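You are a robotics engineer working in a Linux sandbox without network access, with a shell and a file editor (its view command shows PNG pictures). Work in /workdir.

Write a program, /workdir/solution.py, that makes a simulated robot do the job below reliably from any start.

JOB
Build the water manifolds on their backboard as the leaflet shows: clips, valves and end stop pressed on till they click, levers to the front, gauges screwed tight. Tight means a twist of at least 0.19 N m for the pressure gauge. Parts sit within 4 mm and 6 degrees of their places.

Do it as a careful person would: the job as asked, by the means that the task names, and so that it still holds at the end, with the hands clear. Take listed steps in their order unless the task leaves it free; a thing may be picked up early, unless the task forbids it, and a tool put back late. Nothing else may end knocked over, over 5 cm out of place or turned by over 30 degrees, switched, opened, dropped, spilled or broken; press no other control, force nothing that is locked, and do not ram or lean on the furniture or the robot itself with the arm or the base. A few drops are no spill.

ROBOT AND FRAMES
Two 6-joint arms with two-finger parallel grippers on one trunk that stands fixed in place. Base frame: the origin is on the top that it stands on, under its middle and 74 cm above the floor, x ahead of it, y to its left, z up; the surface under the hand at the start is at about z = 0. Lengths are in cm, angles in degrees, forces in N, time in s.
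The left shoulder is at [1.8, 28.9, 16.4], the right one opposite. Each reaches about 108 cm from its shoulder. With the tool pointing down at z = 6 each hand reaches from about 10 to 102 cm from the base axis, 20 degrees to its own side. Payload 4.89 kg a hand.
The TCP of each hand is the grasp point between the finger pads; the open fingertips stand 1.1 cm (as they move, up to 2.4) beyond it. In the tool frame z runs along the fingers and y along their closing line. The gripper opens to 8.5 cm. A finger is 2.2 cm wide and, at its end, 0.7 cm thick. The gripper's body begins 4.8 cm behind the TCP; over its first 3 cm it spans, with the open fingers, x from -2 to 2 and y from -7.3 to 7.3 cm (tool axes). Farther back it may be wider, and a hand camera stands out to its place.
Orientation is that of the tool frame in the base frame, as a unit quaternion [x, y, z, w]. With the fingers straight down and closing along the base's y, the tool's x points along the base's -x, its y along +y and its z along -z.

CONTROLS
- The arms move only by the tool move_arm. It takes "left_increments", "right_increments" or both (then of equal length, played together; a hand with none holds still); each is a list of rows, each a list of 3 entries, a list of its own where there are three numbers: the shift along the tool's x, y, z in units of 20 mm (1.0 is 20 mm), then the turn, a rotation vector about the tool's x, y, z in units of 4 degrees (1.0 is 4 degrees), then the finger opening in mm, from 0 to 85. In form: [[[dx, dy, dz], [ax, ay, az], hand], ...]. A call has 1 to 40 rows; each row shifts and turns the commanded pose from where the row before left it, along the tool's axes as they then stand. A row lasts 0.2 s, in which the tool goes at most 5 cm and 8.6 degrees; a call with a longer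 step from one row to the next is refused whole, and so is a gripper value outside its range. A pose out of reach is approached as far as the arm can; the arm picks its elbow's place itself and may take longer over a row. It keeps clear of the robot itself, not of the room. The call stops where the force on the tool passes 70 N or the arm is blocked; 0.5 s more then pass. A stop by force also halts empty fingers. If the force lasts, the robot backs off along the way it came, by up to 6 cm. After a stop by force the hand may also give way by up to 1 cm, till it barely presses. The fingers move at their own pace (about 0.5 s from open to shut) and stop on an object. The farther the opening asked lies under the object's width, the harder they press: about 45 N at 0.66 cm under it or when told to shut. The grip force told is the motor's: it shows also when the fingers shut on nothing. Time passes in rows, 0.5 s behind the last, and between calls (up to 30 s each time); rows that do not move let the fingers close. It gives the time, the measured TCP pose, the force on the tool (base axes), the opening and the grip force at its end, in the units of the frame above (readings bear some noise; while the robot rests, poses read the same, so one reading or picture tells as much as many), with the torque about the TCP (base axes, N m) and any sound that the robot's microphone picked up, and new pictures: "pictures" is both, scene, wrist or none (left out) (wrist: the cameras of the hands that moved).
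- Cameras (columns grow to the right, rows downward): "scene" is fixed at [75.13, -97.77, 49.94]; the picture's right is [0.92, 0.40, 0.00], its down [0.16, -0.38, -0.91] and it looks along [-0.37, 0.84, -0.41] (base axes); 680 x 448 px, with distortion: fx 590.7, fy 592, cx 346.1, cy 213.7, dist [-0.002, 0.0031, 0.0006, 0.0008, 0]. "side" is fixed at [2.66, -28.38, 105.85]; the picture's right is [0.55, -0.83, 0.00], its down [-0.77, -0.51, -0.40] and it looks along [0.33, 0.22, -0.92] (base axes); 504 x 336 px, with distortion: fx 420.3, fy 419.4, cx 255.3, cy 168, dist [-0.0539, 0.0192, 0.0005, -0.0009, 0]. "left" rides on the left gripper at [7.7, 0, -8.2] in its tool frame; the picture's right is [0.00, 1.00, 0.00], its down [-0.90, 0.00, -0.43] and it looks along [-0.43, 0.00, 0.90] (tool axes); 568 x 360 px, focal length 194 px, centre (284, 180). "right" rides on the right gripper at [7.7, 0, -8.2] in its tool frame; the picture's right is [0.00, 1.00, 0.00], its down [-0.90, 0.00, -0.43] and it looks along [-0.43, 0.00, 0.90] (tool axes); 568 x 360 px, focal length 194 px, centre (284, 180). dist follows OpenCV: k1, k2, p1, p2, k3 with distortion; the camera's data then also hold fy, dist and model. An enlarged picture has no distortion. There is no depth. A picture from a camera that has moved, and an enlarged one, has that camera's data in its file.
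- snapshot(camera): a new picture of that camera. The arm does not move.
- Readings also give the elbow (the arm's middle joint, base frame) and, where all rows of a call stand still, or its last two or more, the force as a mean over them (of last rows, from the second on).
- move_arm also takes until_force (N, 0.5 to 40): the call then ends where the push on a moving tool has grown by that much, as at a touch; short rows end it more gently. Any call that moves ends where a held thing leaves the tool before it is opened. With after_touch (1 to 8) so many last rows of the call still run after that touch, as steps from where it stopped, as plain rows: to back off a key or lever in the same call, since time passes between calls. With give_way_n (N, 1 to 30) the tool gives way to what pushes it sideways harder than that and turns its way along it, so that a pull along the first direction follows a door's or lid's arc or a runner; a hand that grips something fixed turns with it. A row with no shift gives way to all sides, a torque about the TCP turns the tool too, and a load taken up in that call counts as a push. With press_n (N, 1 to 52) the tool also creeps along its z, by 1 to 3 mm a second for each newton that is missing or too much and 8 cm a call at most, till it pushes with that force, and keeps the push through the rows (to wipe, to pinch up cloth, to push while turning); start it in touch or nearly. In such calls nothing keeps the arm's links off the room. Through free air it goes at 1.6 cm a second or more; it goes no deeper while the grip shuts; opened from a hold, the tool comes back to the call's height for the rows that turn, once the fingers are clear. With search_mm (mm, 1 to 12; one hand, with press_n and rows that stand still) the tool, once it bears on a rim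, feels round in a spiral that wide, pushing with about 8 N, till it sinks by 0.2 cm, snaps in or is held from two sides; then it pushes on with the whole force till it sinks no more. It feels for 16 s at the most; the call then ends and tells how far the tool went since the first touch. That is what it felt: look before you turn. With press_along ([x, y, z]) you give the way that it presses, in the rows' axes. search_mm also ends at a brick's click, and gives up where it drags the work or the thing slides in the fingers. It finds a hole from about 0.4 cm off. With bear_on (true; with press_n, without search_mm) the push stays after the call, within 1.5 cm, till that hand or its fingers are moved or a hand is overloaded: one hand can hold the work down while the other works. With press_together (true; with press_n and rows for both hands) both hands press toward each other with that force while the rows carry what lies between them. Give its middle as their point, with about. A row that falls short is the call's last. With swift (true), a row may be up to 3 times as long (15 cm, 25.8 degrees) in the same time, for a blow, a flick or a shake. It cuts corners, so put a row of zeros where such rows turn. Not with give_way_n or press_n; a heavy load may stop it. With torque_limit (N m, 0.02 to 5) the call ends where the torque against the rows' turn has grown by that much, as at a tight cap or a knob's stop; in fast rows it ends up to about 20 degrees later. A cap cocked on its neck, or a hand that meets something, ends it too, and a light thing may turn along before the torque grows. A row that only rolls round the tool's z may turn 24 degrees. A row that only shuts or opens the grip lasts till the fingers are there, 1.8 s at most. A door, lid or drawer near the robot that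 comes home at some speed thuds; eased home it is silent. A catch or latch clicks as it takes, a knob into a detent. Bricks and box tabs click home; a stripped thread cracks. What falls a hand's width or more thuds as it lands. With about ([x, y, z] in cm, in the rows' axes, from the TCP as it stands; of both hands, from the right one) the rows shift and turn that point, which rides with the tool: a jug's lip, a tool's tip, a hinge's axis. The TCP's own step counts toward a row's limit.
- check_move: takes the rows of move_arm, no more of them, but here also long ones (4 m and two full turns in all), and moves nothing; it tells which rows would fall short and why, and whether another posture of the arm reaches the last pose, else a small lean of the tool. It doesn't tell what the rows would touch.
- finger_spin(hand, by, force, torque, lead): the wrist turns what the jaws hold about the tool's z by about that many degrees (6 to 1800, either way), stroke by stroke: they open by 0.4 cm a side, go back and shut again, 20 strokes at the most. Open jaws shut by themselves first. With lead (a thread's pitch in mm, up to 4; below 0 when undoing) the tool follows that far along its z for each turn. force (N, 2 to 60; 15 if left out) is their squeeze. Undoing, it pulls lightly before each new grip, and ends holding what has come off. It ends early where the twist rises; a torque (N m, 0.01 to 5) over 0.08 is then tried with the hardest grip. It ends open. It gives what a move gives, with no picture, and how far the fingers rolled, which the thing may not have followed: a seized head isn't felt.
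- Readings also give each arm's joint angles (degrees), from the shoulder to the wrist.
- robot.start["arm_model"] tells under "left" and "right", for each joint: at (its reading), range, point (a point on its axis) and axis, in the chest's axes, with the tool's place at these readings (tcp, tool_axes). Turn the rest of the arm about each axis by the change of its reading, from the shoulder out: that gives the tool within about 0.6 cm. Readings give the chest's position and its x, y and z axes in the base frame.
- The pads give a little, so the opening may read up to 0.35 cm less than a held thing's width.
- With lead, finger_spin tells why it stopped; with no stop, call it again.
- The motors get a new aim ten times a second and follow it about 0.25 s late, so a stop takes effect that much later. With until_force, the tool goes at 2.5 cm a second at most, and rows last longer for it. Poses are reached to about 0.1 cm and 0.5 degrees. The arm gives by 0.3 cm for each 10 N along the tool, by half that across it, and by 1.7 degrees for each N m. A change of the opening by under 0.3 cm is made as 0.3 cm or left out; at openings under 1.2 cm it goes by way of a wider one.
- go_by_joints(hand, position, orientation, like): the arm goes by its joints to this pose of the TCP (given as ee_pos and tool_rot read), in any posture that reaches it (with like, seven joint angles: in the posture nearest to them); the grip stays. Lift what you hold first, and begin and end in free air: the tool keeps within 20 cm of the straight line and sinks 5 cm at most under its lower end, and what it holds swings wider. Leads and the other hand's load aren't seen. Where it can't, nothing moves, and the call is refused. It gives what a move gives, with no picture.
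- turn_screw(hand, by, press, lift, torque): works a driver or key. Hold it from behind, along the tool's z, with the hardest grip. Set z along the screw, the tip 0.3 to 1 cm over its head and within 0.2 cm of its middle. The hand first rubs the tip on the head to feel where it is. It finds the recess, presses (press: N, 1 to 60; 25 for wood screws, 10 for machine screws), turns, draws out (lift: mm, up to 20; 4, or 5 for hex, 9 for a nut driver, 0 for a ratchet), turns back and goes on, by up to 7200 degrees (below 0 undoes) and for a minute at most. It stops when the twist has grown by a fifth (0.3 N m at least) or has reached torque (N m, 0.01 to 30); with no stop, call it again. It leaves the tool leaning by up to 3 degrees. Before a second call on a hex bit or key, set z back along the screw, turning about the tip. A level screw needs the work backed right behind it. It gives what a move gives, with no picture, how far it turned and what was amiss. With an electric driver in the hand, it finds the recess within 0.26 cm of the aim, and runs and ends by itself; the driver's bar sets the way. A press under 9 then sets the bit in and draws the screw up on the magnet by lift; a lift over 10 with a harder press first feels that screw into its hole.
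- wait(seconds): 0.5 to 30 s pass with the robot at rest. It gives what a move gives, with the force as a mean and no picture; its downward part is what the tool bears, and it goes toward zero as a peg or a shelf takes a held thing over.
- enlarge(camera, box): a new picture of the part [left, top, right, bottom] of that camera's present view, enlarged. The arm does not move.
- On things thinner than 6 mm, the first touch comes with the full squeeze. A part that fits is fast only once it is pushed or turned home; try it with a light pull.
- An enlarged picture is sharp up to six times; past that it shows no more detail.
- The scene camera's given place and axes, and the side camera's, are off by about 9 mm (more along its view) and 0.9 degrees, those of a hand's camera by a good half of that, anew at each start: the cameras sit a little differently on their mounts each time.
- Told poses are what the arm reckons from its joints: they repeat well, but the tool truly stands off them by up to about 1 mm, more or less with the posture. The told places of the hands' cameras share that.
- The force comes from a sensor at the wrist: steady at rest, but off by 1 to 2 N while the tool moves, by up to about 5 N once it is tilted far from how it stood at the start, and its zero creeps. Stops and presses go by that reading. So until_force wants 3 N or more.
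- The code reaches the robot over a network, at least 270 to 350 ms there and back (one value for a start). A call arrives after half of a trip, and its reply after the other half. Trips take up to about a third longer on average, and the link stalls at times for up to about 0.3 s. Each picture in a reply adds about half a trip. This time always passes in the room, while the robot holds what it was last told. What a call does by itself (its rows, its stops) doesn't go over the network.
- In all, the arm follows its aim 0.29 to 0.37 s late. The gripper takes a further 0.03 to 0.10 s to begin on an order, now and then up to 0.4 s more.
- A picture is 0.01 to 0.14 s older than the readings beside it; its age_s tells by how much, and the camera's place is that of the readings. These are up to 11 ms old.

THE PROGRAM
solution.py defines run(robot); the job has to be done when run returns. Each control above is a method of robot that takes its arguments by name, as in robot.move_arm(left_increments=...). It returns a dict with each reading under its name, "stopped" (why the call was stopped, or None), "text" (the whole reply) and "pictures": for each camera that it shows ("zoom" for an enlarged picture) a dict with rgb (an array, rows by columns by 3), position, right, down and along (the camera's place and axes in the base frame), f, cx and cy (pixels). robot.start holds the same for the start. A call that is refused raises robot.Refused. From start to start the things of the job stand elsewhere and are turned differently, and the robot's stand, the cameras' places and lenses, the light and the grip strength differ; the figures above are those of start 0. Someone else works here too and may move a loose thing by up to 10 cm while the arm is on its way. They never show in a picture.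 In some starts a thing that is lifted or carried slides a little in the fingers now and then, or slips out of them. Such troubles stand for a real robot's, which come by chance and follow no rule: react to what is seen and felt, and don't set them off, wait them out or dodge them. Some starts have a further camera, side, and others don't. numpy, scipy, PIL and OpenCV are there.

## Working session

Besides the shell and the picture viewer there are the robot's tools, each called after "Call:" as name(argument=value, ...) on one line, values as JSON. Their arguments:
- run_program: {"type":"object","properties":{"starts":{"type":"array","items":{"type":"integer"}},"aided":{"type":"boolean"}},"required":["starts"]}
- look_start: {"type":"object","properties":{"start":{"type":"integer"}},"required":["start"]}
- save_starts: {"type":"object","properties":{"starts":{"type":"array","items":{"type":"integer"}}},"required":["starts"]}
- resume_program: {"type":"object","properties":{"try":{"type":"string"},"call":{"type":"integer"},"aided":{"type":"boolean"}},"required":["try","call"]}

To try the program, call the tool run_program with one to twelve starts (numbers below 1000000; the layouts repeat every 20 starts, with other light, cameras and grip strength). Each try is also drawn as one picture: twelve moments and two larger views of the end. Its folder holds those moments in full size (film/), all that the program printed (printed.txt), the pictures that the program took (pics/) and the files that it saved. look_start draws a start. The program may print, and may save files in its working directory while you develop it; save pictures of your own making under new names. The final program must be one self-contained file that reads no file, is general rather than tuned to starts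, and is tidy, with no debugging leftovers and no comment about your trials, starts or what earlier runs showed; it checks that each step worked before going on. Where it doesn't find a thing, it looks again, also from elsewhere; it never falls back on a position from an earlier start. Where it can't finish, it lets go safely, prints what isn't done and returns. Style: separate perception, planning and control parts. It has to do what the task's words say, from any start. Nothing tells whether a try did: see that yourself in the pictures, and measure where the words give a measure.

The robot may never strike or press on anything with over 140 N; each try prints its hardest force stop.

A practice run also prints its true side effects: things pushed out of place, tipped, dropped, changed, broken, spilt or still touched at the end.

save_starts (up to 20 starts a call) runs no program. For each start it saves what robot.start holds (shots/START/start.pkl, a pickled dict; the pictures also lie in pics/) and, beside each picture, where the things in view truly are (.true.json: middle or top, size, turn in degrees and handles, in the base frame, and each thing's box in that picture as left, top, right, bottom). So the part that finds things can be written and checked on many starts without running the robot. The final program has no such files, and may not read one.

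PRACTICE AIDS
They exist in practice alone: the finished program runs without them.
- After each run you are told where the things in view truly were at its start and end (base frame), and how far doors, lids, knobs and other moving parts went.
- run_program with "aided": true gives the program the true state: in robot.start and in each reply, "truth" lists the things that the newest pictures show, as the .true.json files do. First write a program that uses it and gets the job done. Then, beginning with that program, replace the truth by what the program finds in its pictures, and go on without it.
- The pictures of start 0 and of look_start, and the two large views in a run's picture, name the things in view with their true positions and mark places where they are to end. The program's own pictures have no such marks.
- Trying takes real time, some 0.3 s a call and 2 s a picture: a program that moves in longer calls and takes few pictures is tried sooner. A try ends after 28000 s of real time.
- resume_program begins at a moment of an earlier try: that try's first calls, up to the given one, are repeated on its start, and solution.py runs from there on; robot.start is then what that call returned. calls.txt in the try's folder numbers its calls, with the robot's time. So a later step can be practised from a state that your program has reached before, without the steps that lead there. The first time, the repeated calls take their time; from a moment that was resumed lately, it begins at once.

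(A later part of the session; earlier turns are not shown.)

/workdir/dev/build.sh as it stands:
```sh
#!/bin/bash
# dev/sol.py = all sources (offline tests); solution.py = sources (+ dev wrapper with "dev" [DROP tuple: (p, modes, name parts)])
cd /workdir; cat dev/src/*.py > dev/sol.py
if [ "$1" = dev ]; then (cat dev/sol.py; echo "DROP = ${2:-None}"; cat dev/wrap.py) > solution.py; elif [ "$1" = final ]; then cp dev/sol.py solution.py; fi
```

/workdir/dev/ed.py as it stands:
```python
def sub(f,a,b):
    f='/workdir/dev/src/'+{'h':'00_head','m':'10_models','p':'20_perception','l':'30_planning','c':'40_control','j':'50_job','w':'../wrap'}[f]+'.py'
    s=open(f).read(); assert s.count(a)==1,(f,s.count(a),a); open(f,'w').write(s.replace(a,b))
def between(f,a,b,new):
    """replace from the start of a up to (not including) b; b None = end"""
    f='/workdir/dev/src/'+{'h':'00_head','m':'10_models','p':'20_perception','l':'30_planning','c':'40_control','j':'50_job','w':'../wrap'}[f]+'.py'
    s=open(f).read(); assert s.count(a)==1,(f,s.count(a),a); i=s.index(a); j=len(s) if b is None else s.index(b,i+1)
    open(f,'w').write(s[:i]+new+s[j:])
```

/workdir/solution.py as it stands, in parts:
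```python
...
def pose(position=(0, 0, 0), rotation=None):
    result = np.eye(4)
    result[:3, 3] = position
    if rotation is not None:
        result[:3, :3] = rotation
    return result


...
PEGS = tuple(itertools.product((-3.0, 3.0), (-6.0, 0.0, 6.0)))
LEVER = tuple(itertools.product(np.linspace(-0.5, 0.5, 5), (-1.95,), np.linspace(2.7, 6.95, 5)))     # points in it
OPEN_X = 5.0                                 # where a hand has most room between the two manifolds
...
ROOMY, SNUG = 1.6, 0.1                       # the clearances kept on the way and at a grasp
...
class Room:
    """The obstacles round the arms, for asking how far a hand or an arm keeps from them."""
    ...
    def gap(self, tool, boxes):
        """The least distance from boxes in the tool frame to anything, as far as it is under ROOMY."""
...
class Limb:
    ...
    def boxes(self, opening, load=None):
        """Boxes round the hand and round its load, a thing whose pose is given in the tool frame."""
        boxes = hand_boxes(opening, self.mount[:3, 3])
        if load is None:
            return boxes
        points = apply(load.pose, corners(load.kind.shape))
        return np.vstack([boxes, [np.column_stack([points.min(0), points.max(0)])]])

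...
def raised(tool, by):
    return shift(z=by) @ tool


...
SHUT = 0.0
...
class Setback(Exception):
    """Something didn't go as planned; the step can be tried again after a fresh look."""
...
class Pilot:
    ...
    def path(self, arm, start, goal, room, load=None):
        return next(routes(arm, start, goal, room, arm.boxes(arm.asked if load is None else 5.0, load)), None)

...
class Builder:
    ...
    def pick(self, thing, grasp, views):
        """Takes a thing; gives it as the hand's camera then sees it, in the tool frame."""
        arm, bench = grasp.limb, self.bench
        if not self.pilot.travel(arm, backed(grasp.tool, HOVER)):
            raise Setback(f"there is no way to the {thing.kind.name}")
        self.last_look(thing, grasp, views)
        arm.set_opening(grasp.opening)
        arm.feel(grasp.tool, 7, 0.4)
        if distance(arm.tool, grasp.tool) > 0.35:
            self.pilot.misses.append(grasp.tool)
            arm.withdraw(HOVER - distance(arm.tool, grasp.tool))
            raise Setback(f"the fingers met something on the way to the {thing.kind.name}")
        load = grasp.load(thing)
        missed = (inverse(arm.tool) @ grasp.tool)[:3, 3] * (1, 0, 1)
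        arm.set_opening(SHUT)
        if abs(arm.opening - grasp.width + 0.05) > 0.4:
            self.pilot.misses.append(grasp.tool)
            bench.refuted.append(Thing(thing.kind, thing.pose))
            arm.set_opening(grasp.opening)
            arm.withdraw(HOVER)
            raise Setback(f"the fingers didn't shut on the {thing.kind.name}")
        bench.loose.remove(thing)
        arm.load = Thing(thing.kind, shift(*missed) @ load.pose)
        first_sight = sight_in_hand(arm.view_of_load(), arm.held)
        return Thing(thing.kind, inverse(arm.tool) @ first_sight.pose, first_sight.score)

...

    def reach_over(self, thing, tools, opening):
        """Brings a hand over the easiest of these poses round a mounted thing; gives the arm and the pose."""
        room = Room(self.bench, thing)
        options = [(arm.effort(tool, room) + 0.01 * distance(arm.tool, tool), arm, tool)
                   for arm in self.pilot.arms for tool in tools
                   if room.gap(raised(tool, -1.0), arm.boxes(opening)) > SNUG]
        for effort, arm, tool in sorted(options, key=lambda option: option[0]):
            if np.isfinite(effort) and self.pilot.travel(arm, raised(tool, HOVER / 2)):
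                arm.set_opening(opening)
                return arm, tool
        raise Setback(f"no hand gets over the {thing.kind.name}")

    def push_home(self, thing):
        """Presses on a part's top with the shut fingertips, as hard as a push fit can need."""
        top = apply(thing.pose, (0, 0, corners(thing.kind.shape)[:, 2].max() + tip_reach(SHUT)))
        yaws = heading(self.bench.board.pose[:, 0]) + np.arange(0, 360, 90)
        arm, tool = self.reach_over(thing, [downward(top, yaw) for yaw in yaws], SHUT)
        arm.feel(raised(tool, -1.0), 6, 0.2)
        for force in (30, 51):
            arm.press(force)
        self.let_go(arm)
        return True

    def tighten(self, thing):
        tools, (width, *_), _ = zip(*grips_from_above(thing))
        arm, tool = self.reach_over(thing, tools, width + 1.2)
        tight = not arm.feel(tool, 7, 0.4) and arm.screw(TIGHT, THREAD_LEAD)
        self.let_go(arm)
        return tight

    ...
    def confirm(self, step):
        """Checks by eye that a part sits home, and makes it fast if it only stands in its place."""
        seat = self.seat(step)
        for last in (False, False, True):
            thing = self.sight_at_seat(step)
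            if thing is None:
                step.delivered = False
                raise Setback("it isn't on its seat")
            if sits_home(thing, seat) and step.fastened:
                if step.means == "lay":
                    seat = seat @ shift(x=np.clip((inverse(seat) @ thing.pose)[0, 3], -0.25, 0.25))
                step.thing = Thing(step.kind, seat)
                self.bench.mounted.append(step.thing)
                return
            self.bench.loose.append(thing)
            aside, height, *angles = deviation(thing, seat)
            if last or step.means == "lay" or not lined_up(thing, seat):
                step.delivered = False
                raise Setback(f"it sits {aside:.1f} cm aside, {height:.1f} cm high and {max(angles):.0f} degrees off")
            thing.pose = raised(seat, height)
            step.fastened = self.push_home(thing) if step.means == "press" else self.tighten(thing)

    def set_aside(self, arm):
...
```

```bash
cd /workdir && python3 - <<'E'
import sys; sys.path.insert(0,'dev')
from ed import *
between('j','    def reach_over(','        room = Room(self.bench, thing)\n        options','''    def reach_over(self, thing, tools, opening, stroke):
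        """Brings a hand over the easiest of these poses from which it can follow a part down; gives arm and pose."""
''')
sub('j','if room.gap(raised(tool, -1.0), arm.boxes(opening)) > SNUG]','if room.gap(raised(tool, -stroke), arm.boxes(opening)) > SNUG]')
sub('j','def push_home(self, thing):','def push_home(self, thing, stroke):')
sub('j','for yaw in yaws], SHUT)','for yaw in yaws], SHUT, stroke)')
sub('j','def tighten(self, thing):','def tighten(self, thing, stroke):')
sub('j','self.reach_over(thing, tools, width + 1.2)','self.reach_over(thing, tools, width + 1.2, stroke)')
sub('j','''            step.fastened = self.push_home(thing) if step.means == "press" else self.tighten(thing)
''','''            finish = self.push_home if step.means == "press" else self.tighten
            step.fastened = finish(thing, height + 0.3)
''')
sub('j','''raise Setback(f"the fingers met something on the way to the {thing.kind.name}")
        load =''','''raise Setback(f"the fingers didn't get down to the {thing.kind.name}")
        load =''')
sub('m','''np.linspace(2.7, 6.95, 5)))     # points in it''','''np.linspace(2.7, 6.95, 5)))    # of a valve''')
E
dev/build.sh final; awk 'length>120{print FILENAME": "FNR}' solution.py; python3 -m pyflakes solution.py 2>&1 | head -3; python3 -c "import solution"; diff -r bak/src_040 dev/src | grep '^[<>]' | cut -c1-130; cp -r dev/src bak/src_046
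```

```text
python3.13: No module named pyflakes
> LEVER = tuple(itertools.product(np.linspace(-0.5, 0.5, 5), (-1.95,), np.linspace(2.7, 6.95, 5)))    # of a valve
> def lever_evidence(view, valve, others, rolls):
>     """For each roll of a valve about its axis, how far a view bears out the top edge of its lever (-0.5 to 0.5)."""
>     levers = [apply(valve.pose @ turn(Z, roll), LEVER) for roll in rolls]
>     points = np.vstack([lever[np.argsort(lever[:, 2])[-5:]] for lever in levers])
>     barrel, colours = (valve.kind.shape[:3], valve.pose), valve.kind.anchor[1]
>     depth, behind = cast([barrel, *view.robot, *(other.body for other in others)], view.eye, unit(points - view.eye))
>     telling = (depth > np.linalg.norm(points - view.eye, axis=1)) & ~np.isin(behind, colours)
>     votes = telling * view.contains(view.project(points)) * (view.colour_at(points, colour_index(colours)) - 0.5)
>     return votes.reshape(len(rolls), -1).mean(1)
> 
> 
> def facing(views, thing, others):
>     """A valve turned to where the views show its lever, as its barrel fits them in any heading; else the thing."""
>     if thing.kind not in VALVE.values():
>         return thing
>     rolls = np.arange(0, 360, 10)
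>     evidence = np.mean([lever_evidence(view, thing, others, rolls) for view in views], axis=0)
>     gain = evidence.max() - evidence[0]
>     if gain < 0.15:
>         return thing
>     rolled = fit(views, Thing(thing.kind, thing.pose @ turn(Z, rolls[evidence.argmax()])), others)
>     return rolled if rolled.score + 0.3 * gain > thing.score else thing
> 
> 
>         sighting = facing(views, sighting, others)
<         return (not any(overlap(thing, other) for other in rivals)
>         return (self.may_hold(thing.centre[None])[0] and not any(overlap(thing, other) for other in rivals)
>     sources: list = field(default_factory=list)      # the places to which the hand has gone for a part
<         views, arm = self.scan(thing.centre, 24 + 1.3 * thing.radius, first, self.heading_for(thing), thing.kind)
<         found = [other for other in self.bench.loose if other.kind is thing.kind and other is not thing
<                  and np.linalg.norm(other.centre - thing.centre) < 3]
<         if thing in self.bench.loose:
<             self.bench.loose.remove(thing)
>         try:
>             views, arm = self.scan(thing.centre, 24 + 1.3 * thing.radius, first, self.heading_for(thing), thing.kind)
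>         finally:
>             self.bench.loose = [other for other in self.bench.loose if other is not thing]
>         found = [other for other in self.bench.loose
>                  if other.kind is thing.kind and np.linalg.norm(other.centre - thing.centre) < 3]
<             raise Setback(f"the fingers met something on the way to the {thing.kind.name}")
>             raise Setback(f"the fingers didn't get down to the {thing.kind.name}")
<     def reach_over(self, thing, tools, opening):
<         """Brings a hand over the easiest of these poses round a mounted thing; gives the arm and the pose."""
>     def reach_over(self, thing, tools, opening, stroke):
>         """Brings a hand over the easiest of these poses from which it can follow a part down; gives arm and pose."""
<                    if room.gap(raised(tool, -1.0), arm.boxes(opening)) > SNUG]
>                    if room.gap(raised(tool, -stroke), arm.boxes(opening)) > SNUG]
<     def push_home(self, thing):
>     def push_home(self, thing, stroke):
<         arm, tool = self.reach_over(thing, [downward(top, yaw) for yaw in yaws], SHUT)
>         arm, tool = self.reach_over(thing, [downward(top, yaw) for yaw in yaws], SHUT, stroke)
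<     def tighten(self, thing):
>     def tighten(self, thing, stroke):
<         arm, tool = self.reach_over(thing, tools, width + 1.2)
>         arm, tool = self.reach_over(thing, tools, width + 1.2, stroke)
<         best = measure(views, max(sights, key=lambda thing: thing.score), others)
>         best = measure(views, facing(views, max(sights, key=lambda thing: thing.score), others), others)
<     def deliver(self, step):
<         """Fetches a step's part and fits it; or, where something stands in the way of that, removes the hindrance."""
<         bench, seat = self.bench, self.seat(step)
<         if bench.lacking(step.kind) > 0:
>     def choose(self, step):
>         """The loose part to fetch for a step: a near and upright one, unless it has been tried in vain."""
>         def cost(thing):
>             tries = sum(np.linalg.norm(thing.centre - source) < 2 for source in step.sources)
>             return np.linalg.norm(thing.centre - self.seat(step)[:3, 3]) + 100 * (thing.lean > 25) + 40 * tries
> 
>         if self.bench.lacking(step.kind) > 0 or step.attempts % 8 == 0:
<         thing = min((thing for thing in bench.loose if thing.kind is step.kind), default=None,
<                     key=lambda thing: np.linalg.norm(thing.centre - seat[:3, 3]) + 100 * (thing.lean > 25))
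>         thing = min((thing for thing in self.bench.loose if thing.kind is step.kind), default=None, key=cost)
>         step.sources.append(thing.centre)
>         return thing
> 
>     def deliver(self, step):
>         """Fetches a step's part and fits it; or, where something stands in the way of that, removes the hindrance."""
>         bench, seat, thing = self.bench, self.seat(step), self.choose(step)
<             step.fastened = self.push_home(thing) if step.means == "press" else self.tighten(thing)
>             finish = self.push_home if step.means == "press" else self.tighten
>             step.fastened = finish(thing, height + 0.3)
<             sight = fit(views, step.thing, self.bench.things(step.thing), UPRIGHT, (0.4, 0.25, 0.15))
>             others = self.bench.things(step.thing)
>             sight = facing(views, fit(views, step.thing, others, UPRIGHT, (0.4, 0.25, 0.15)), others)
```

Call:
run_program(starts=[240,241,242,243,244,245,246,247,248,249], aided=false)

```text
start 240: the program ran to its end; ended at 1347 s after 641 calls; force stops 0; side effects: none; picture: runs/046_start240/film.png
truly, at the start (base frame, cm): hot manifold middle [28.6, -19.3, 2.8], turned -53.0 degrees; cold manifold middle [17.7, -24.8, 2.8], turned -41.0 degrees; saddle clip middle [49.2, -29.8, 1.1], turned -53.0 degrees; saddle clip middle [67.3, -24.0, 1.1], turned -29.0 degrees; ball valve middle [14.1, 11.2, 6.0], turned -24.0 degrees; ball valve middle [22.0, 14.3, 6.0], turned -24.0 degrees; ball valve middle [18.9, 22.2, 6.0], turned -24.0 degrees; ball valve middle [19.6, 8.8, 6.0], turned -24.0 degrees; ball valve middle [24.4, 19.8, 6.0], turned -24.0 degrees; end stop middle [16.7, 17.1, 3.3], turned -24.0 degrees; pressure gauge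 middle [52.0, -44.4, 2.1], turned -71.0 degrees; pressure gauge middle [74.7, -37.7, 2.1], turned -164.0 degrees; manifold leaflet middle [56.1, 2.2, 13.3], turned -47.0 degrees; valve block middle [19.4, 15.9, 1.4], turned -24.0 degrees
truly, at the end (base frame, cm): hot manifold middle [40.6, -7.0, 5.7], turned -45.0 degrees; cold manifold middle [34.7, -13.1, 5.7], turned -45.0 degrees; saddle clip middle [29.0, -1.4, 7.1], turned -45.0 degrees; saddle clip middle [48.1, -20.5, 7.1], turned -45.0 degrees; ball valve middle [28.9, -7.9, 10.7], turned -45.0 degrees; ball valve middle [32.4, -11.5, 10.7], turned -45.0 degrees; ball valve middle [35.9, -15.0, 10.7], turned -45.0 degrees; ball valve middle [34.8, -1.8, 10.7], turned -45.0 degrees; ball valve middle [38.3, -5.4, 10.7], turned -45.0 degrees; end stop middle [42.2, -8.6, 8.0], turned 7.0 degrees; pressure gauge middle [47.3, -13.8, 8.6], turned -7.0 degrees; pressure gauge middle [41.4, -19.9, 8.6], turned -140.0 degrees; manifold leaflet middle [56.1, 2.2, 13.3], turned -47.0 degrees; valve block middle [19.4, 15.9, 1.4], turned -24.0 degrees
right clip: the fingers didn't shut on the clip
right clip: the clip isn't where it was
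blue valve on outlet 1: the blue valve slipped out of the fingers
all steps done and checked

start 241: the program ran to its end; ended at 1303 s after 574 calls; force stops 0; side effects: none; picture: runs/046_start241/film.png
truly, at the start (base frame, cm): hot manifold middle [29.9, -19.7, 2.8], turned -53.0 degrees; cold manifold middle [18.1, -25.5, 2.8], turned -50.0 degrees; saddle clip middle [55.3, -32.1, 1.1], turned -50.0 degrees; saddle clip middle [63.7, -35.9, 1.1], turned -52.0 degrees; ball valve middle [7.5, 7.3, 6.0], turned -43.0 degrees; ball valve middle [16.0, 7.6, 6.0], turned -43.0 degrees; ball valve middle [15.7, 16.1, 6.0], turned -43.0 degrees; ball valve middle [11.9, 3.2, 6.0], turned -43.0 degrees; ball valve middle [20.1, 12.0, 6.0], turned -43.0 degrees; end stop middle [10.2, 13.1, 3.3], turned 53.0 degrees; pressure gauge middle [61.3, -49.9, 2.1], turned -179.0 degrees; pressure gauge middle [77.6, -26.8, 2.1], turned -48.0 degrees; manifold leaflet middle [57.1, 1.7, 13.3], turned -41.0 degrees
truly, at the end (base frame, cm): hot manifold middle [40.7, -7.1, 5.7], turned -45.0 degrees; cold manifold middle [34.7, -13.1, 5.7], turned -45.0 degrees; saddle clip middle [29.0, -1.4, 7.1], turned -45.0 degrees; saddle clip middle [48.1, -20.5, 7.1], turned -45.0 degrees; ball valve middle [32.4, -11.4, 10.7], turned -44.0 degrees; ball valve middle [28.9, -7.9, 10.8], turned -46.0 degrees; ball valve middle [35.9, -15.0, 10.7], turned -46.0 degrees; ball valve middle [38.4, -5.5, 10.7], turned -45.0 degrees; ball valve middle [34.9, -1.9, 10.7], turned -45.0 degrees; end stop middle [42.3, -8.7, 8.0], turned 107.0 degrees; pressure gauge middle [41.4, -19.9, 8.6], turned -152.0 degrees; pressure gauge middle [47.4, -13.9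, 8.6], turned -7.0 degrees; manifold leaflet middle [57.1, 1.7, 13.3], turned -41.0 degrees; valve block middle [14.1, 10.0, 1.4], turned -43.0 degrees
all steps done and checked

start 242: the program ran to its end; ended at 1532 s after 686 calls; force stops 0; side effects: none; picture: runs/046_start242/film.png
truly, at the start (base frame, cm): hot manifold middle [28.7, 19.8, 2.8], turned -133.0 degrees; cold manifold middle [20.6, 26.5, 2.8], turned -146.0 degrees; saddle clip middle [20.4, -8.8, 1.1], turned -126.0 degrees; saddle clip middle [26.4, -7.0, 1.1], turned -138.0 degrees; ball valve middle [55.7, 46.7, 6.0], turned -164.0 degrees; ball valve middle [51.6, 39.2, 6.0], turned -164.0 degrees; ball valve middle [59.1, 35.1, 6.0], turned -164.0 degrees; ball valve middle [47.5, 44.7, 2.9], turned 173.0 degrees; ball valve middle [53.3, 33.5, 6.0], turned -164.0 degrees; end stop middle [57.5, 40.5, 3.3], turned -164.0 degrees; pressure gauge middle [-0.8, -10.9, 2.1], turned -168.0 degrees; pressure gauge middle [6.2, -14.9, 2.1], turned -135.0 degrees; manifold leaflet middle [56.6, 2.2, 13.3], turned -134.0 degrees; valve block middle [54.6, 39.6, 1.4], turned -164.0 degrees
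truly, at the end (base frame, cm): hot manifold middle [42.3, 8.7, 5.7], turned -135.0 degrees; cold manifold middle [36.2, 14.7, 5.7], turned -135.0 degrees; saddle clip middle [29.0, 1.4, 7.1], turned 45.0 degrees; saddle clip middle [48.1, 20.5, 7.1], turned -135.0 degrees; ball valve middle [34.4, 13.5, 10.7], turned -135.0 degrees; ball valve middle [41.5, 20.5, 10.7], turned -135.0 degrees; ball valve middle [37.9, 17.0, 10.7], turned -135.0 degrees; ball valve middle [44.0, 10.9, 10.7], turned -135.0 degrees; ball valve middle [47.5, 14.5, 10.7], turned -135.0 degrees; end stop middle [40.8, 7.1, 8.0], turned -112.0 degrees; pressure gauge middle [29.5, 8.0, 8.6], turned 39.0 degrees; pressure gauge middle [35.6, 1.9, 8.6], turned -147.0 degrees; manifold leaflet middle [56.6, 2.2, 13.3], turned -134.0 degrees; valve block middle [54.6, 39.6, 1.4], turned -164.0 degrees
all steps done and checked

start 243: the program ran to its end; ended at 1308 s after 606 calls; force stops 0; side effects: none; picture: runs/046_start243/film.png
truly, at the start (base frame, cm): hot manifold middle [27.5, -0.9, 2.8], turned -83.0 degrees; cold manifold middle [16.1, 13.3, 2.8], turned -96.0 degrees; saddle clip middle [33.4, -22.7, 1.1], turned -88.0 degrees; saddle clip middle [37.0, -30.4, 1.1], turned -105.0 degrees; ball valve middle [29.2, 37.7, 6.0], turned -60.0 degrees; ball valve middle [35.0, 37.7, 2.9], turned 103.0 degrees; ball valve middle [39.6, 43.6, 6.0], turned -60.0 degrees; ball valve middle [32.1, 32.5, 6.0], turned -60.0 degrees; ball valve middle [42.6, 38.4, 6.0], turned -60.0 degrees; end stop middle [34.8, 40.9, 3.3], turned -60.0 degrees; pressure gauge middle [24.1, -31.3, 2.1], turned -75.0 degrees; pressure gauge middle [31.0, -38.7, 2.1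], turned -58.0 degrees; manifold leaflet middle [60.1, -4.1, 13.3], turned -98.0 degrees; valve block middle [36.3, 38.3, 1.4], turned -60.0 degrees
truly, at the end (base frame, cm): hot manifold middle [43.7, 6.0, 5.7], turned -90.0 degrees; cold manifold middle [35.3, 6.2, 5.7], turned -90.0 degrees; saddle clip middle [39.5, 18.5, 7.1], turned -90.0 degrees; saddle clip middle [39.5, -8.5, 7.1], turned -90.0 degrees; ball valve middle [34.8, 14.0, 10.7], turned -90.0 degrees; ball valve middle [34.8, 4.0, 10.7], turned -90.0 degrees; ball valve middle [34.8, 9.0, 10.7], turned -90.0 degrees; ball valve middle [43.3, 13.8, 10.7], turned -90.0 degrees; ball valve middle [43.3, 8.8, 10.7], turned -90.0 degrees; end stop middle [43.7, 3.8, 8.0], turned 172.0 degrees; pressure gauge middle [43.7, -3.5, 8.6], turned -45.0 degrees; pressure gauge middle [35.2, -3.3, 8.6], turned 17.0 degrees; manifold leaflet middle [60.1, -4.1, 13.3], turned -98.0 degrees
all steps done and checked

start 244: the program ran to its end; ended at 1158 s after 579 calls; force stops 0; side effects: none; picture: runs/046_start244/film.png
truly, at the start (base frame, cm): hot manifold middle [29.2, -16.4, 2.8], turned -45.0 degrees; cold manifold middle [17.2, -17.0, 2.8], turned -45.0 degrees; saddle clip middle [45.4, -34.0, 1.1], turned -70.0 degrees; saddle clip middle [59.0, -34.3, 1.1], turned -63.0 degrees; ball valve middle [10.9, 11.8, 6.0], turned -51.0 degrees; ball valve middle [19.4, 10.9, 6.0], turned -51.0 degrees; ball valve middle [20.2, 19.4, 6.0], turned -51.0 degrees; ball valve middle [14.8, 7.1, 6.0], turned -51.0 degrees; ball valve middle [24.0, 14.8, 6.0], turned -51.0 degrees; end stop middle [15.9, 15.9, 3.3], turned -51.0 degrees; pressure gauge middle [48.5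, -43.4, 2.1], turned -15.0 degrees; pressure gauge middle [64.0, -48.1, 2.1], turned 33.0 degrees; manifold leaflet middle [54.0, 2.2, 13.3], turned -49.0 degrees; valve block middle [17.8, 13.5, 1.4], turned -51.0 degrees
truly, at the end (base frame, cm): hot manifold middle [40.8, -7.2, 5.7], turned -45.0 degrees; cold manifold middle [34.7, -13.1, 5.7], turned -45.0 degrees; saddle clip middle [29.0, -1.4, 7.1], turned -45.0 degrees; saddle clip middle [48.1, -20.5, 7.1], turned -45.0 degrees; ball valve middle [32.4, -11.5, 10.8], turned -45.0 degrees; ball valve middle [28.9, -7.9, 10.7], turned -44.0 degrees; ball valve middle [35.9, -15.0, 10.7], turned -45.0 degrees; ball valve middle [38.5, -5.5, 10.7], turned -45.0 degrees; ball valve middle [35.0, -2.0, 10.7], turned -44.0 degrees; end stop middle [42.3, -8.7, 8.0], turned -77.0 degrees; pressure gauge middle [47.5, -13.9, 8.6], turned 40.0 degrees; pressure gauge middle [41.4, -19.9, 8.6], turned 66.0 degrees; manifold leaflet middle [54.0, 2.2, 13.3], turned -49.0 degrees; valve block middle [17.8, 13.5, 1.4], turned -51.0 degrees
all steps done and checked

start 245: the program ran to its end; ended at 1528 s after 723 calls; force stops 0; side effects: none; picture: runs/046_start245/film.png
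truly, at the start (base frame, cm): hot manifold middle [23.8, -17.4, 2.8], turned -47.0 degrees; cold manifold middle [15.3, -21.2, 2.8], turned -39.0 degrees; saddle clip middle [50.5, -32.3, 1.1], turned -19.0 degrees; saddle clip middle [63.7, -37.0, 1.1], turned -17.0 degrees; ball valve middle [8.1, 16.4, 6.0], turned -73.0 degrees; ball valve middle [15.5, 12.4, 6.0], turned -73.0 degrees; ball valve middle [19.6, 19.8, 6.0], turned -73.0 degrees; ball valve middle [9.8, 10.6, 6.0], turned -73.0 degrees; ball valve middle [21.3, 14.1, 6.0], turned -73.0 degrees; end stop middle [14.3, 18.2, 3.3], turned -73.0 degrees; pressure gauge middle [50.8, -43.4, 2.1], turned -39.0 degrees; pressure gauge middle [71.0, -28.7, 2.1], turned -54.0 degrees; manifold leaflet middle [52.9, 6.7, 13.3], turned -43.0 degrees
truly, at the end (base frame, cm): hot manifold middle [40.7, -7.2, 5.7], turned -45.0 degrees; cold manifold middle [34.7, -13.1, 5.7], turned -45.0 degrees; saddle clip middle [48.1, -20.5, 7.1], turned -45.0 degrees; saddle clip middle [29.0, -1.4, 7.1], turned -45.0 degrees; ball valve middle [35.9, -15.0, 10.7], turned -46.0 degrees; ball valve middle [32.4, -11.4, 10.7], turned -45.0 degrees; ball valve middle [28.9, -7.9, 10.7], turned -46.0 degrees; ball valve middle [38.4, -5.5, 10.7], turned -45.0 degrees; ball valve middle [34.8, -2.0, 10.7], turned -45.0 degrees; end stop middle [42.2, -8.7, 8.0], turned -75.0 degrees; pressure gauge middle [47.4, -13.9, 8.6], turned 20.0 degrees; pressure gauge middle [41.4, -19.8, 8.6], turned 129.0 degrees; manifold leaflet middle [52.9, 6.7, 13.3], turned -43.0 degrees; valve block middle [15.1, 15.4, 1.4], turned -74.0 degrees
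blue valve on outlet 1: the blue valve slipped out of the fingers
blue valve on outlet 3: the blue valve slipped out of the fingers
gauge on the hot manifold: the fingers didn't get down to the gauge
gauge on the cold manifold: the gauge isn't where it was
gauge on the cold manifold: the gauge slipped out of the fingers
all steps done and checked

start 246: the program ran to its end; ended at 1356 s after 614 calls; force stops 0; side effects: none; picture: runs/046_start246/film.png
truly, at the start (base frame, cm): hot manifold middle [32.8, -20.5, 2.8], turned -45.0 degrees; cold manifold middle [23.7, -31.2, 2.8], turned -37.0 degrees; saddle clip middle [52.5, -33.9, 1.1], turned -50.0 degrees; saddle clip middle [58.3, -41.4, 1.1], turned -55.0 degrees; ball valve middle [8.3, 8.7, 6.0], turned -69.0 degrees; ball valve middle [16.1, 5.3, 6.0], turned -69.0 degrees; ball valve middle [19.5, 13.0, 6.0], turned -69.0 degrees; ball valve middle [10.5, 3.1, 6.0], turned -69.0 degrees; ball valve middle [21.6, 7.4, 6.0], turned -69.0 degrees; end stop middle [14.3, 11.0, 3.3], turned -69.0 degrees; pressure gauge middle [44.4, -43.4, 2.1], turned -32.0 degrees; pressure gauge middle [68.8, -27.9, 2.1], turned -53.0 degrees; manifold leaflet middle [55.6, 0.1, 13.3], turned -49.0 degrees; valve block middle [15.4, 8.2, 1.4], turned -69.0 degrees
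truly, at the end (base frame, cm): hot manifold middle [40.7, -7.2, 5.7], turned -45.0 degrees; cold manifold middle [34.6, -13.0, 5.7], turned -45.0 degrees; saddle clip middle [29.0, -1.4, 7.1], turned -45.0 degrees; saddle clip middle [48.1, -20.5, 7.1], turned -45.0 degrees; ball valve middle [35.8, -14.9, 10.7], turned -45.0 degrees; ball valve middle [28.8, -7.8, 10.7], turned -45.0 degrees; ball valve middle [32.3, -11.3, 10.7], turned -44.0 degrees; ball valve middle [38.4, -5.5, 10.7], turned -45.0 degrees; ball valve middle [34.9, -2.0, 10.8], turned -44.0 degrees; end stop middle [42.3, -8.7, 8.0], turned -93.0 degrees; pressure gauge middle [47.4, -13.9, 8.6], turned 5.0 degrees; pressure gauge middle [41.3, -19.7, 8.6], turned -54.0 degrees; manifold leaflet middle [55.6, 0.1, 13.3], turned -49.0 degrees; valve block middle [15.4, 8.2, 1.4], turned -69.0 degrees
gauge on the hot manifold: the fingers didn't shut on the gauge
gauge on the cold manifold: the gauge isn't where it was
all steps done and checked

start 247: the program ran to its end; ended at 1343 s after 645 calls; force stops 0; side effects: none; picture: runs/046_start247/film.png
truly, at the start (base frame, cm): hot manifold middle [26.8, 4.6, 2.8], turned -86.0 degrees; cold manifold middle [14.3, 4.9, 2.8], turned -83.0 degrees; saddle clip middle [29.5, -16.9, 1.1], turned -84.0 degrees; saddle clip middle [36.2, -30.4, 1.1], turned -108.0 degrees; ball valve middle [25.5, 40.8, 6.0], turned -98.0 degrees; ball valve middle [30.6, 34.0, 6.0], turned -98.0 degrees; ball valve middle [37.4, 39.1, 6.0], turned -98.0 degrees; ball valve middle [24.7, 34.8, 6.0], turned -98.0 degrees; ball valve middle [36.5, 33.2, 6.0], turned -98.0 degrees; end stop middle [31.9, 39.9, 3.3], turned -98.0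 degrees; pressure gauge middle [24.7, -27.1, 2.1], turned -80.0 degrees; pressure gauge middle [55.1, -30.6, 2.1], turned -80.0 degrees; manifold leaflet middle [61.4, 0.5, 13.3], turned -94.0 degrees; valve block middle [31.5, 36.9, 1.4], turned -98.0 degrees
truly, at the end (base frame, cm): hot manifold middle [43.8, 6.1, 5.7], turned -90.0 degrees; cold manifold middle [35.2, 6.1, 5.7], turned -90.0 degrees; saddle clip middle [39.5, 18.5, 7.1], turned -90.0 degrees; saddle clip middle [39.5, -8.5, 7.1], turned -90.0 degrees; ball valve middle [34.7, 4.0, 10.7], turned -90.0 degrees; ball valve middle [34.8, 13.9, 10.7], turned -90.0 degrees; ball valve middle [34.8, 8.9, 10.7], turned -90.0 degrees; ball valve middle [43.3, 8.9, 10.8], turned -89.0 degrees; ball valve middle [43.3, 13.9, 10.8], turned -90.0 degrees; end stop middle [43.8, 3.9, 8.0], turned 163.0 degrees; pressure gauge middle [35.2, -3.4, 8.6], turned -30.0 degrees; pressure gauge middle [43.7, -3.4, 8.6], turned -23.0 degrees; manifold leaflet middle [61.4, 0.5, 13.3], turned -94.0 degrees
all steps done and checked

start 248: the program ran to its end; ended at 1356 s after 608 calls; force stops 0; side effects: none; picture: runs/046_start248/film.png
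truly, at the start (base frame, cm): hot manifold middle [29.8, -20.2, 2.8], turned -48.0 degrees; cold manifold middle [15.0, -20.9, 2.8], turned 140.0 degrees; saddle clip middle [52.1, -32.8, 1.1], turned -50.0 degrees; saddle clip middle [59.1, -34.2, 1.1], turned -31.0 degrees; ball valve middle [8.6, 10.0, 6.0], turned -41.0 degrees; ball valve middle [17.1, 10.6, 6.0], turned -41.0 degrees; ball valve middle [16.0, 16.8, 2.9], turned 54.0 degrees; ball valve middle [13.1, 6.1, 6.0], turned -41.0 degrees; ball valve middle [21.0, 15.1, 6.0], turned -41.0 degrees; end stop middle [12.9, 14.9, 3.3], turned -41.0 degrees; pressure gauge middle [51.3, -43.9, 2.1], turned -29.0 degrees; pressure gauge middle [74.0, -32.0, 2.1], turned -25.0 degrees; manifold leaflet middle [62.0, -4.3, 13.3], turned -41.0 degrees
truly, at the end (base frame, cm): hot manifold middle [40.6, -7.0, 5.7], turned -45.0 degrees; cold manifold middle [34.6, -13.0, 5.7], turned -45.0 degrees; saddle clip middle [29.0, -1.4, 7.1], turned -45.0 degrees; saddle clip middle [48.1, -20.5, 7.1], turned -45.0 degrees; ball valve middle [32.3, -11.4, 10.7], turned -45.0 degrees; ball valve middle [28.8, -7.8, 10.7], turned -45.0 degrees; ball valve middle [35.7, -14.9, 10.7], turned -46.0 degrees; ball valve middle [38.3, -5.3, 10.7], turned -45.0 degrees; ball valve middle [34.8, -1.8, 10.7], turned -45.0 degrees; end stop middle [42.1, -8.6, 8.0], turned 22.0 degrees; pressure gauge middle [47.3, -13.7, 8.6], turned 22.0 degrees; pressure gauge middle [41.3, -19.8, 8.6], turned -15.0 degrees; manifold leaflet middle [62.0, -4.3, 13.3], turned -41.0 degrees; valve block middle [15.1, 12.9, 1.4], turned -41.0 degrees
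all steps done and checked

start 249: the program ran to its end; ended at 1370 s after 680 calls; force stops 0; side effects: none; picture: runs/046_start249/film.png
truly, at the start (base frame, cm): hot manifold middle [27.5, 11.2, 2.8], turned -90.0 degrees; cold manifold middle [19.1, -1.6, 2.8], turned -100.0 degrees; saddle clip middle [38.5, -18.6, 1.1], turned -120.0 degrees; saddle clip middle [34.6, -30.2, 1.1], turned -82.0 degrees; ball valve middle [32.7, 43.3, 6.0], turned -85.0 degrees; ball valve middle [39.2, 37.9, 6.0], turned -85.0 degrees; ball valve middle [44.7, 44.4, 6.0], turned -85.0 degrees; ball valve middle [33.2, 37.3, 6.0], turned -85.0 degrees; ball valve middle [45.2, 38.4, 6.0], turned -85.0 degrees; end stop middle [39.1, 43.9, 3.3], turned -85.0 degrees; pressure gauge middle [21.0, -26.0, 2.1], turned 83.0 degrees; pressure gauge middle [51.6, -31.9, 2.1], turned -166.0 degrees; manifold leaflet middle [62.2, -2.0, 13.3], turned -92.0 degrees; valve block middle [39.4, 40.9, 1.4], turned -85.0 degrees
truly, at the end (base frame, cm): hot manifold middle [43.8, 6.3, 5.7], turned -90.0 degrees; cold manifold middle [35.3, 6.4, 5.7], turned -90.0 degrees; saddle clip middle [39.5, 18.5, 7.1], turned -90.0 degrees; saddle clip middle [39.5, -8.5, 7.1], turned -90.0 degrees; ball valve middle [34.8, 9.2, 10.7], turned -91.0 degrees; ball valve middle [34.8, 14.2, 10.7], turned -91.0 degrees; ball valve middle [34.8, 4.2, 10.7], turned -91.0 degrees; ball valve middle [43.3, 9.1, 10.7], turned -90.0 degrees; ball valve middle [43.3, 14.1, 10.7], turned -91.0 degrees; end stop middle [43.7, 4.1, 8.0], turned 147.0 degrees; pressure gauge middle [35.2, -3.1, 8.6], turned 118.0 degrees; pressure gauge middle [43.7, -3.2, 8.6], turned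 -121.0 degrees; manifold leaflet middle [62.2, -2.0, 13.3], turned -92.0 degrees; valve block middle [39.4, 40.9, 1.4], turned -85.0 degrees
hot manifold: the hot manifold slipped out of the fingers
all steps done and checked
```

```bash
cd /workdir && cmp solution.py runs/046_start240/solution.py && echo unchanged
```

```text
unchanged
```

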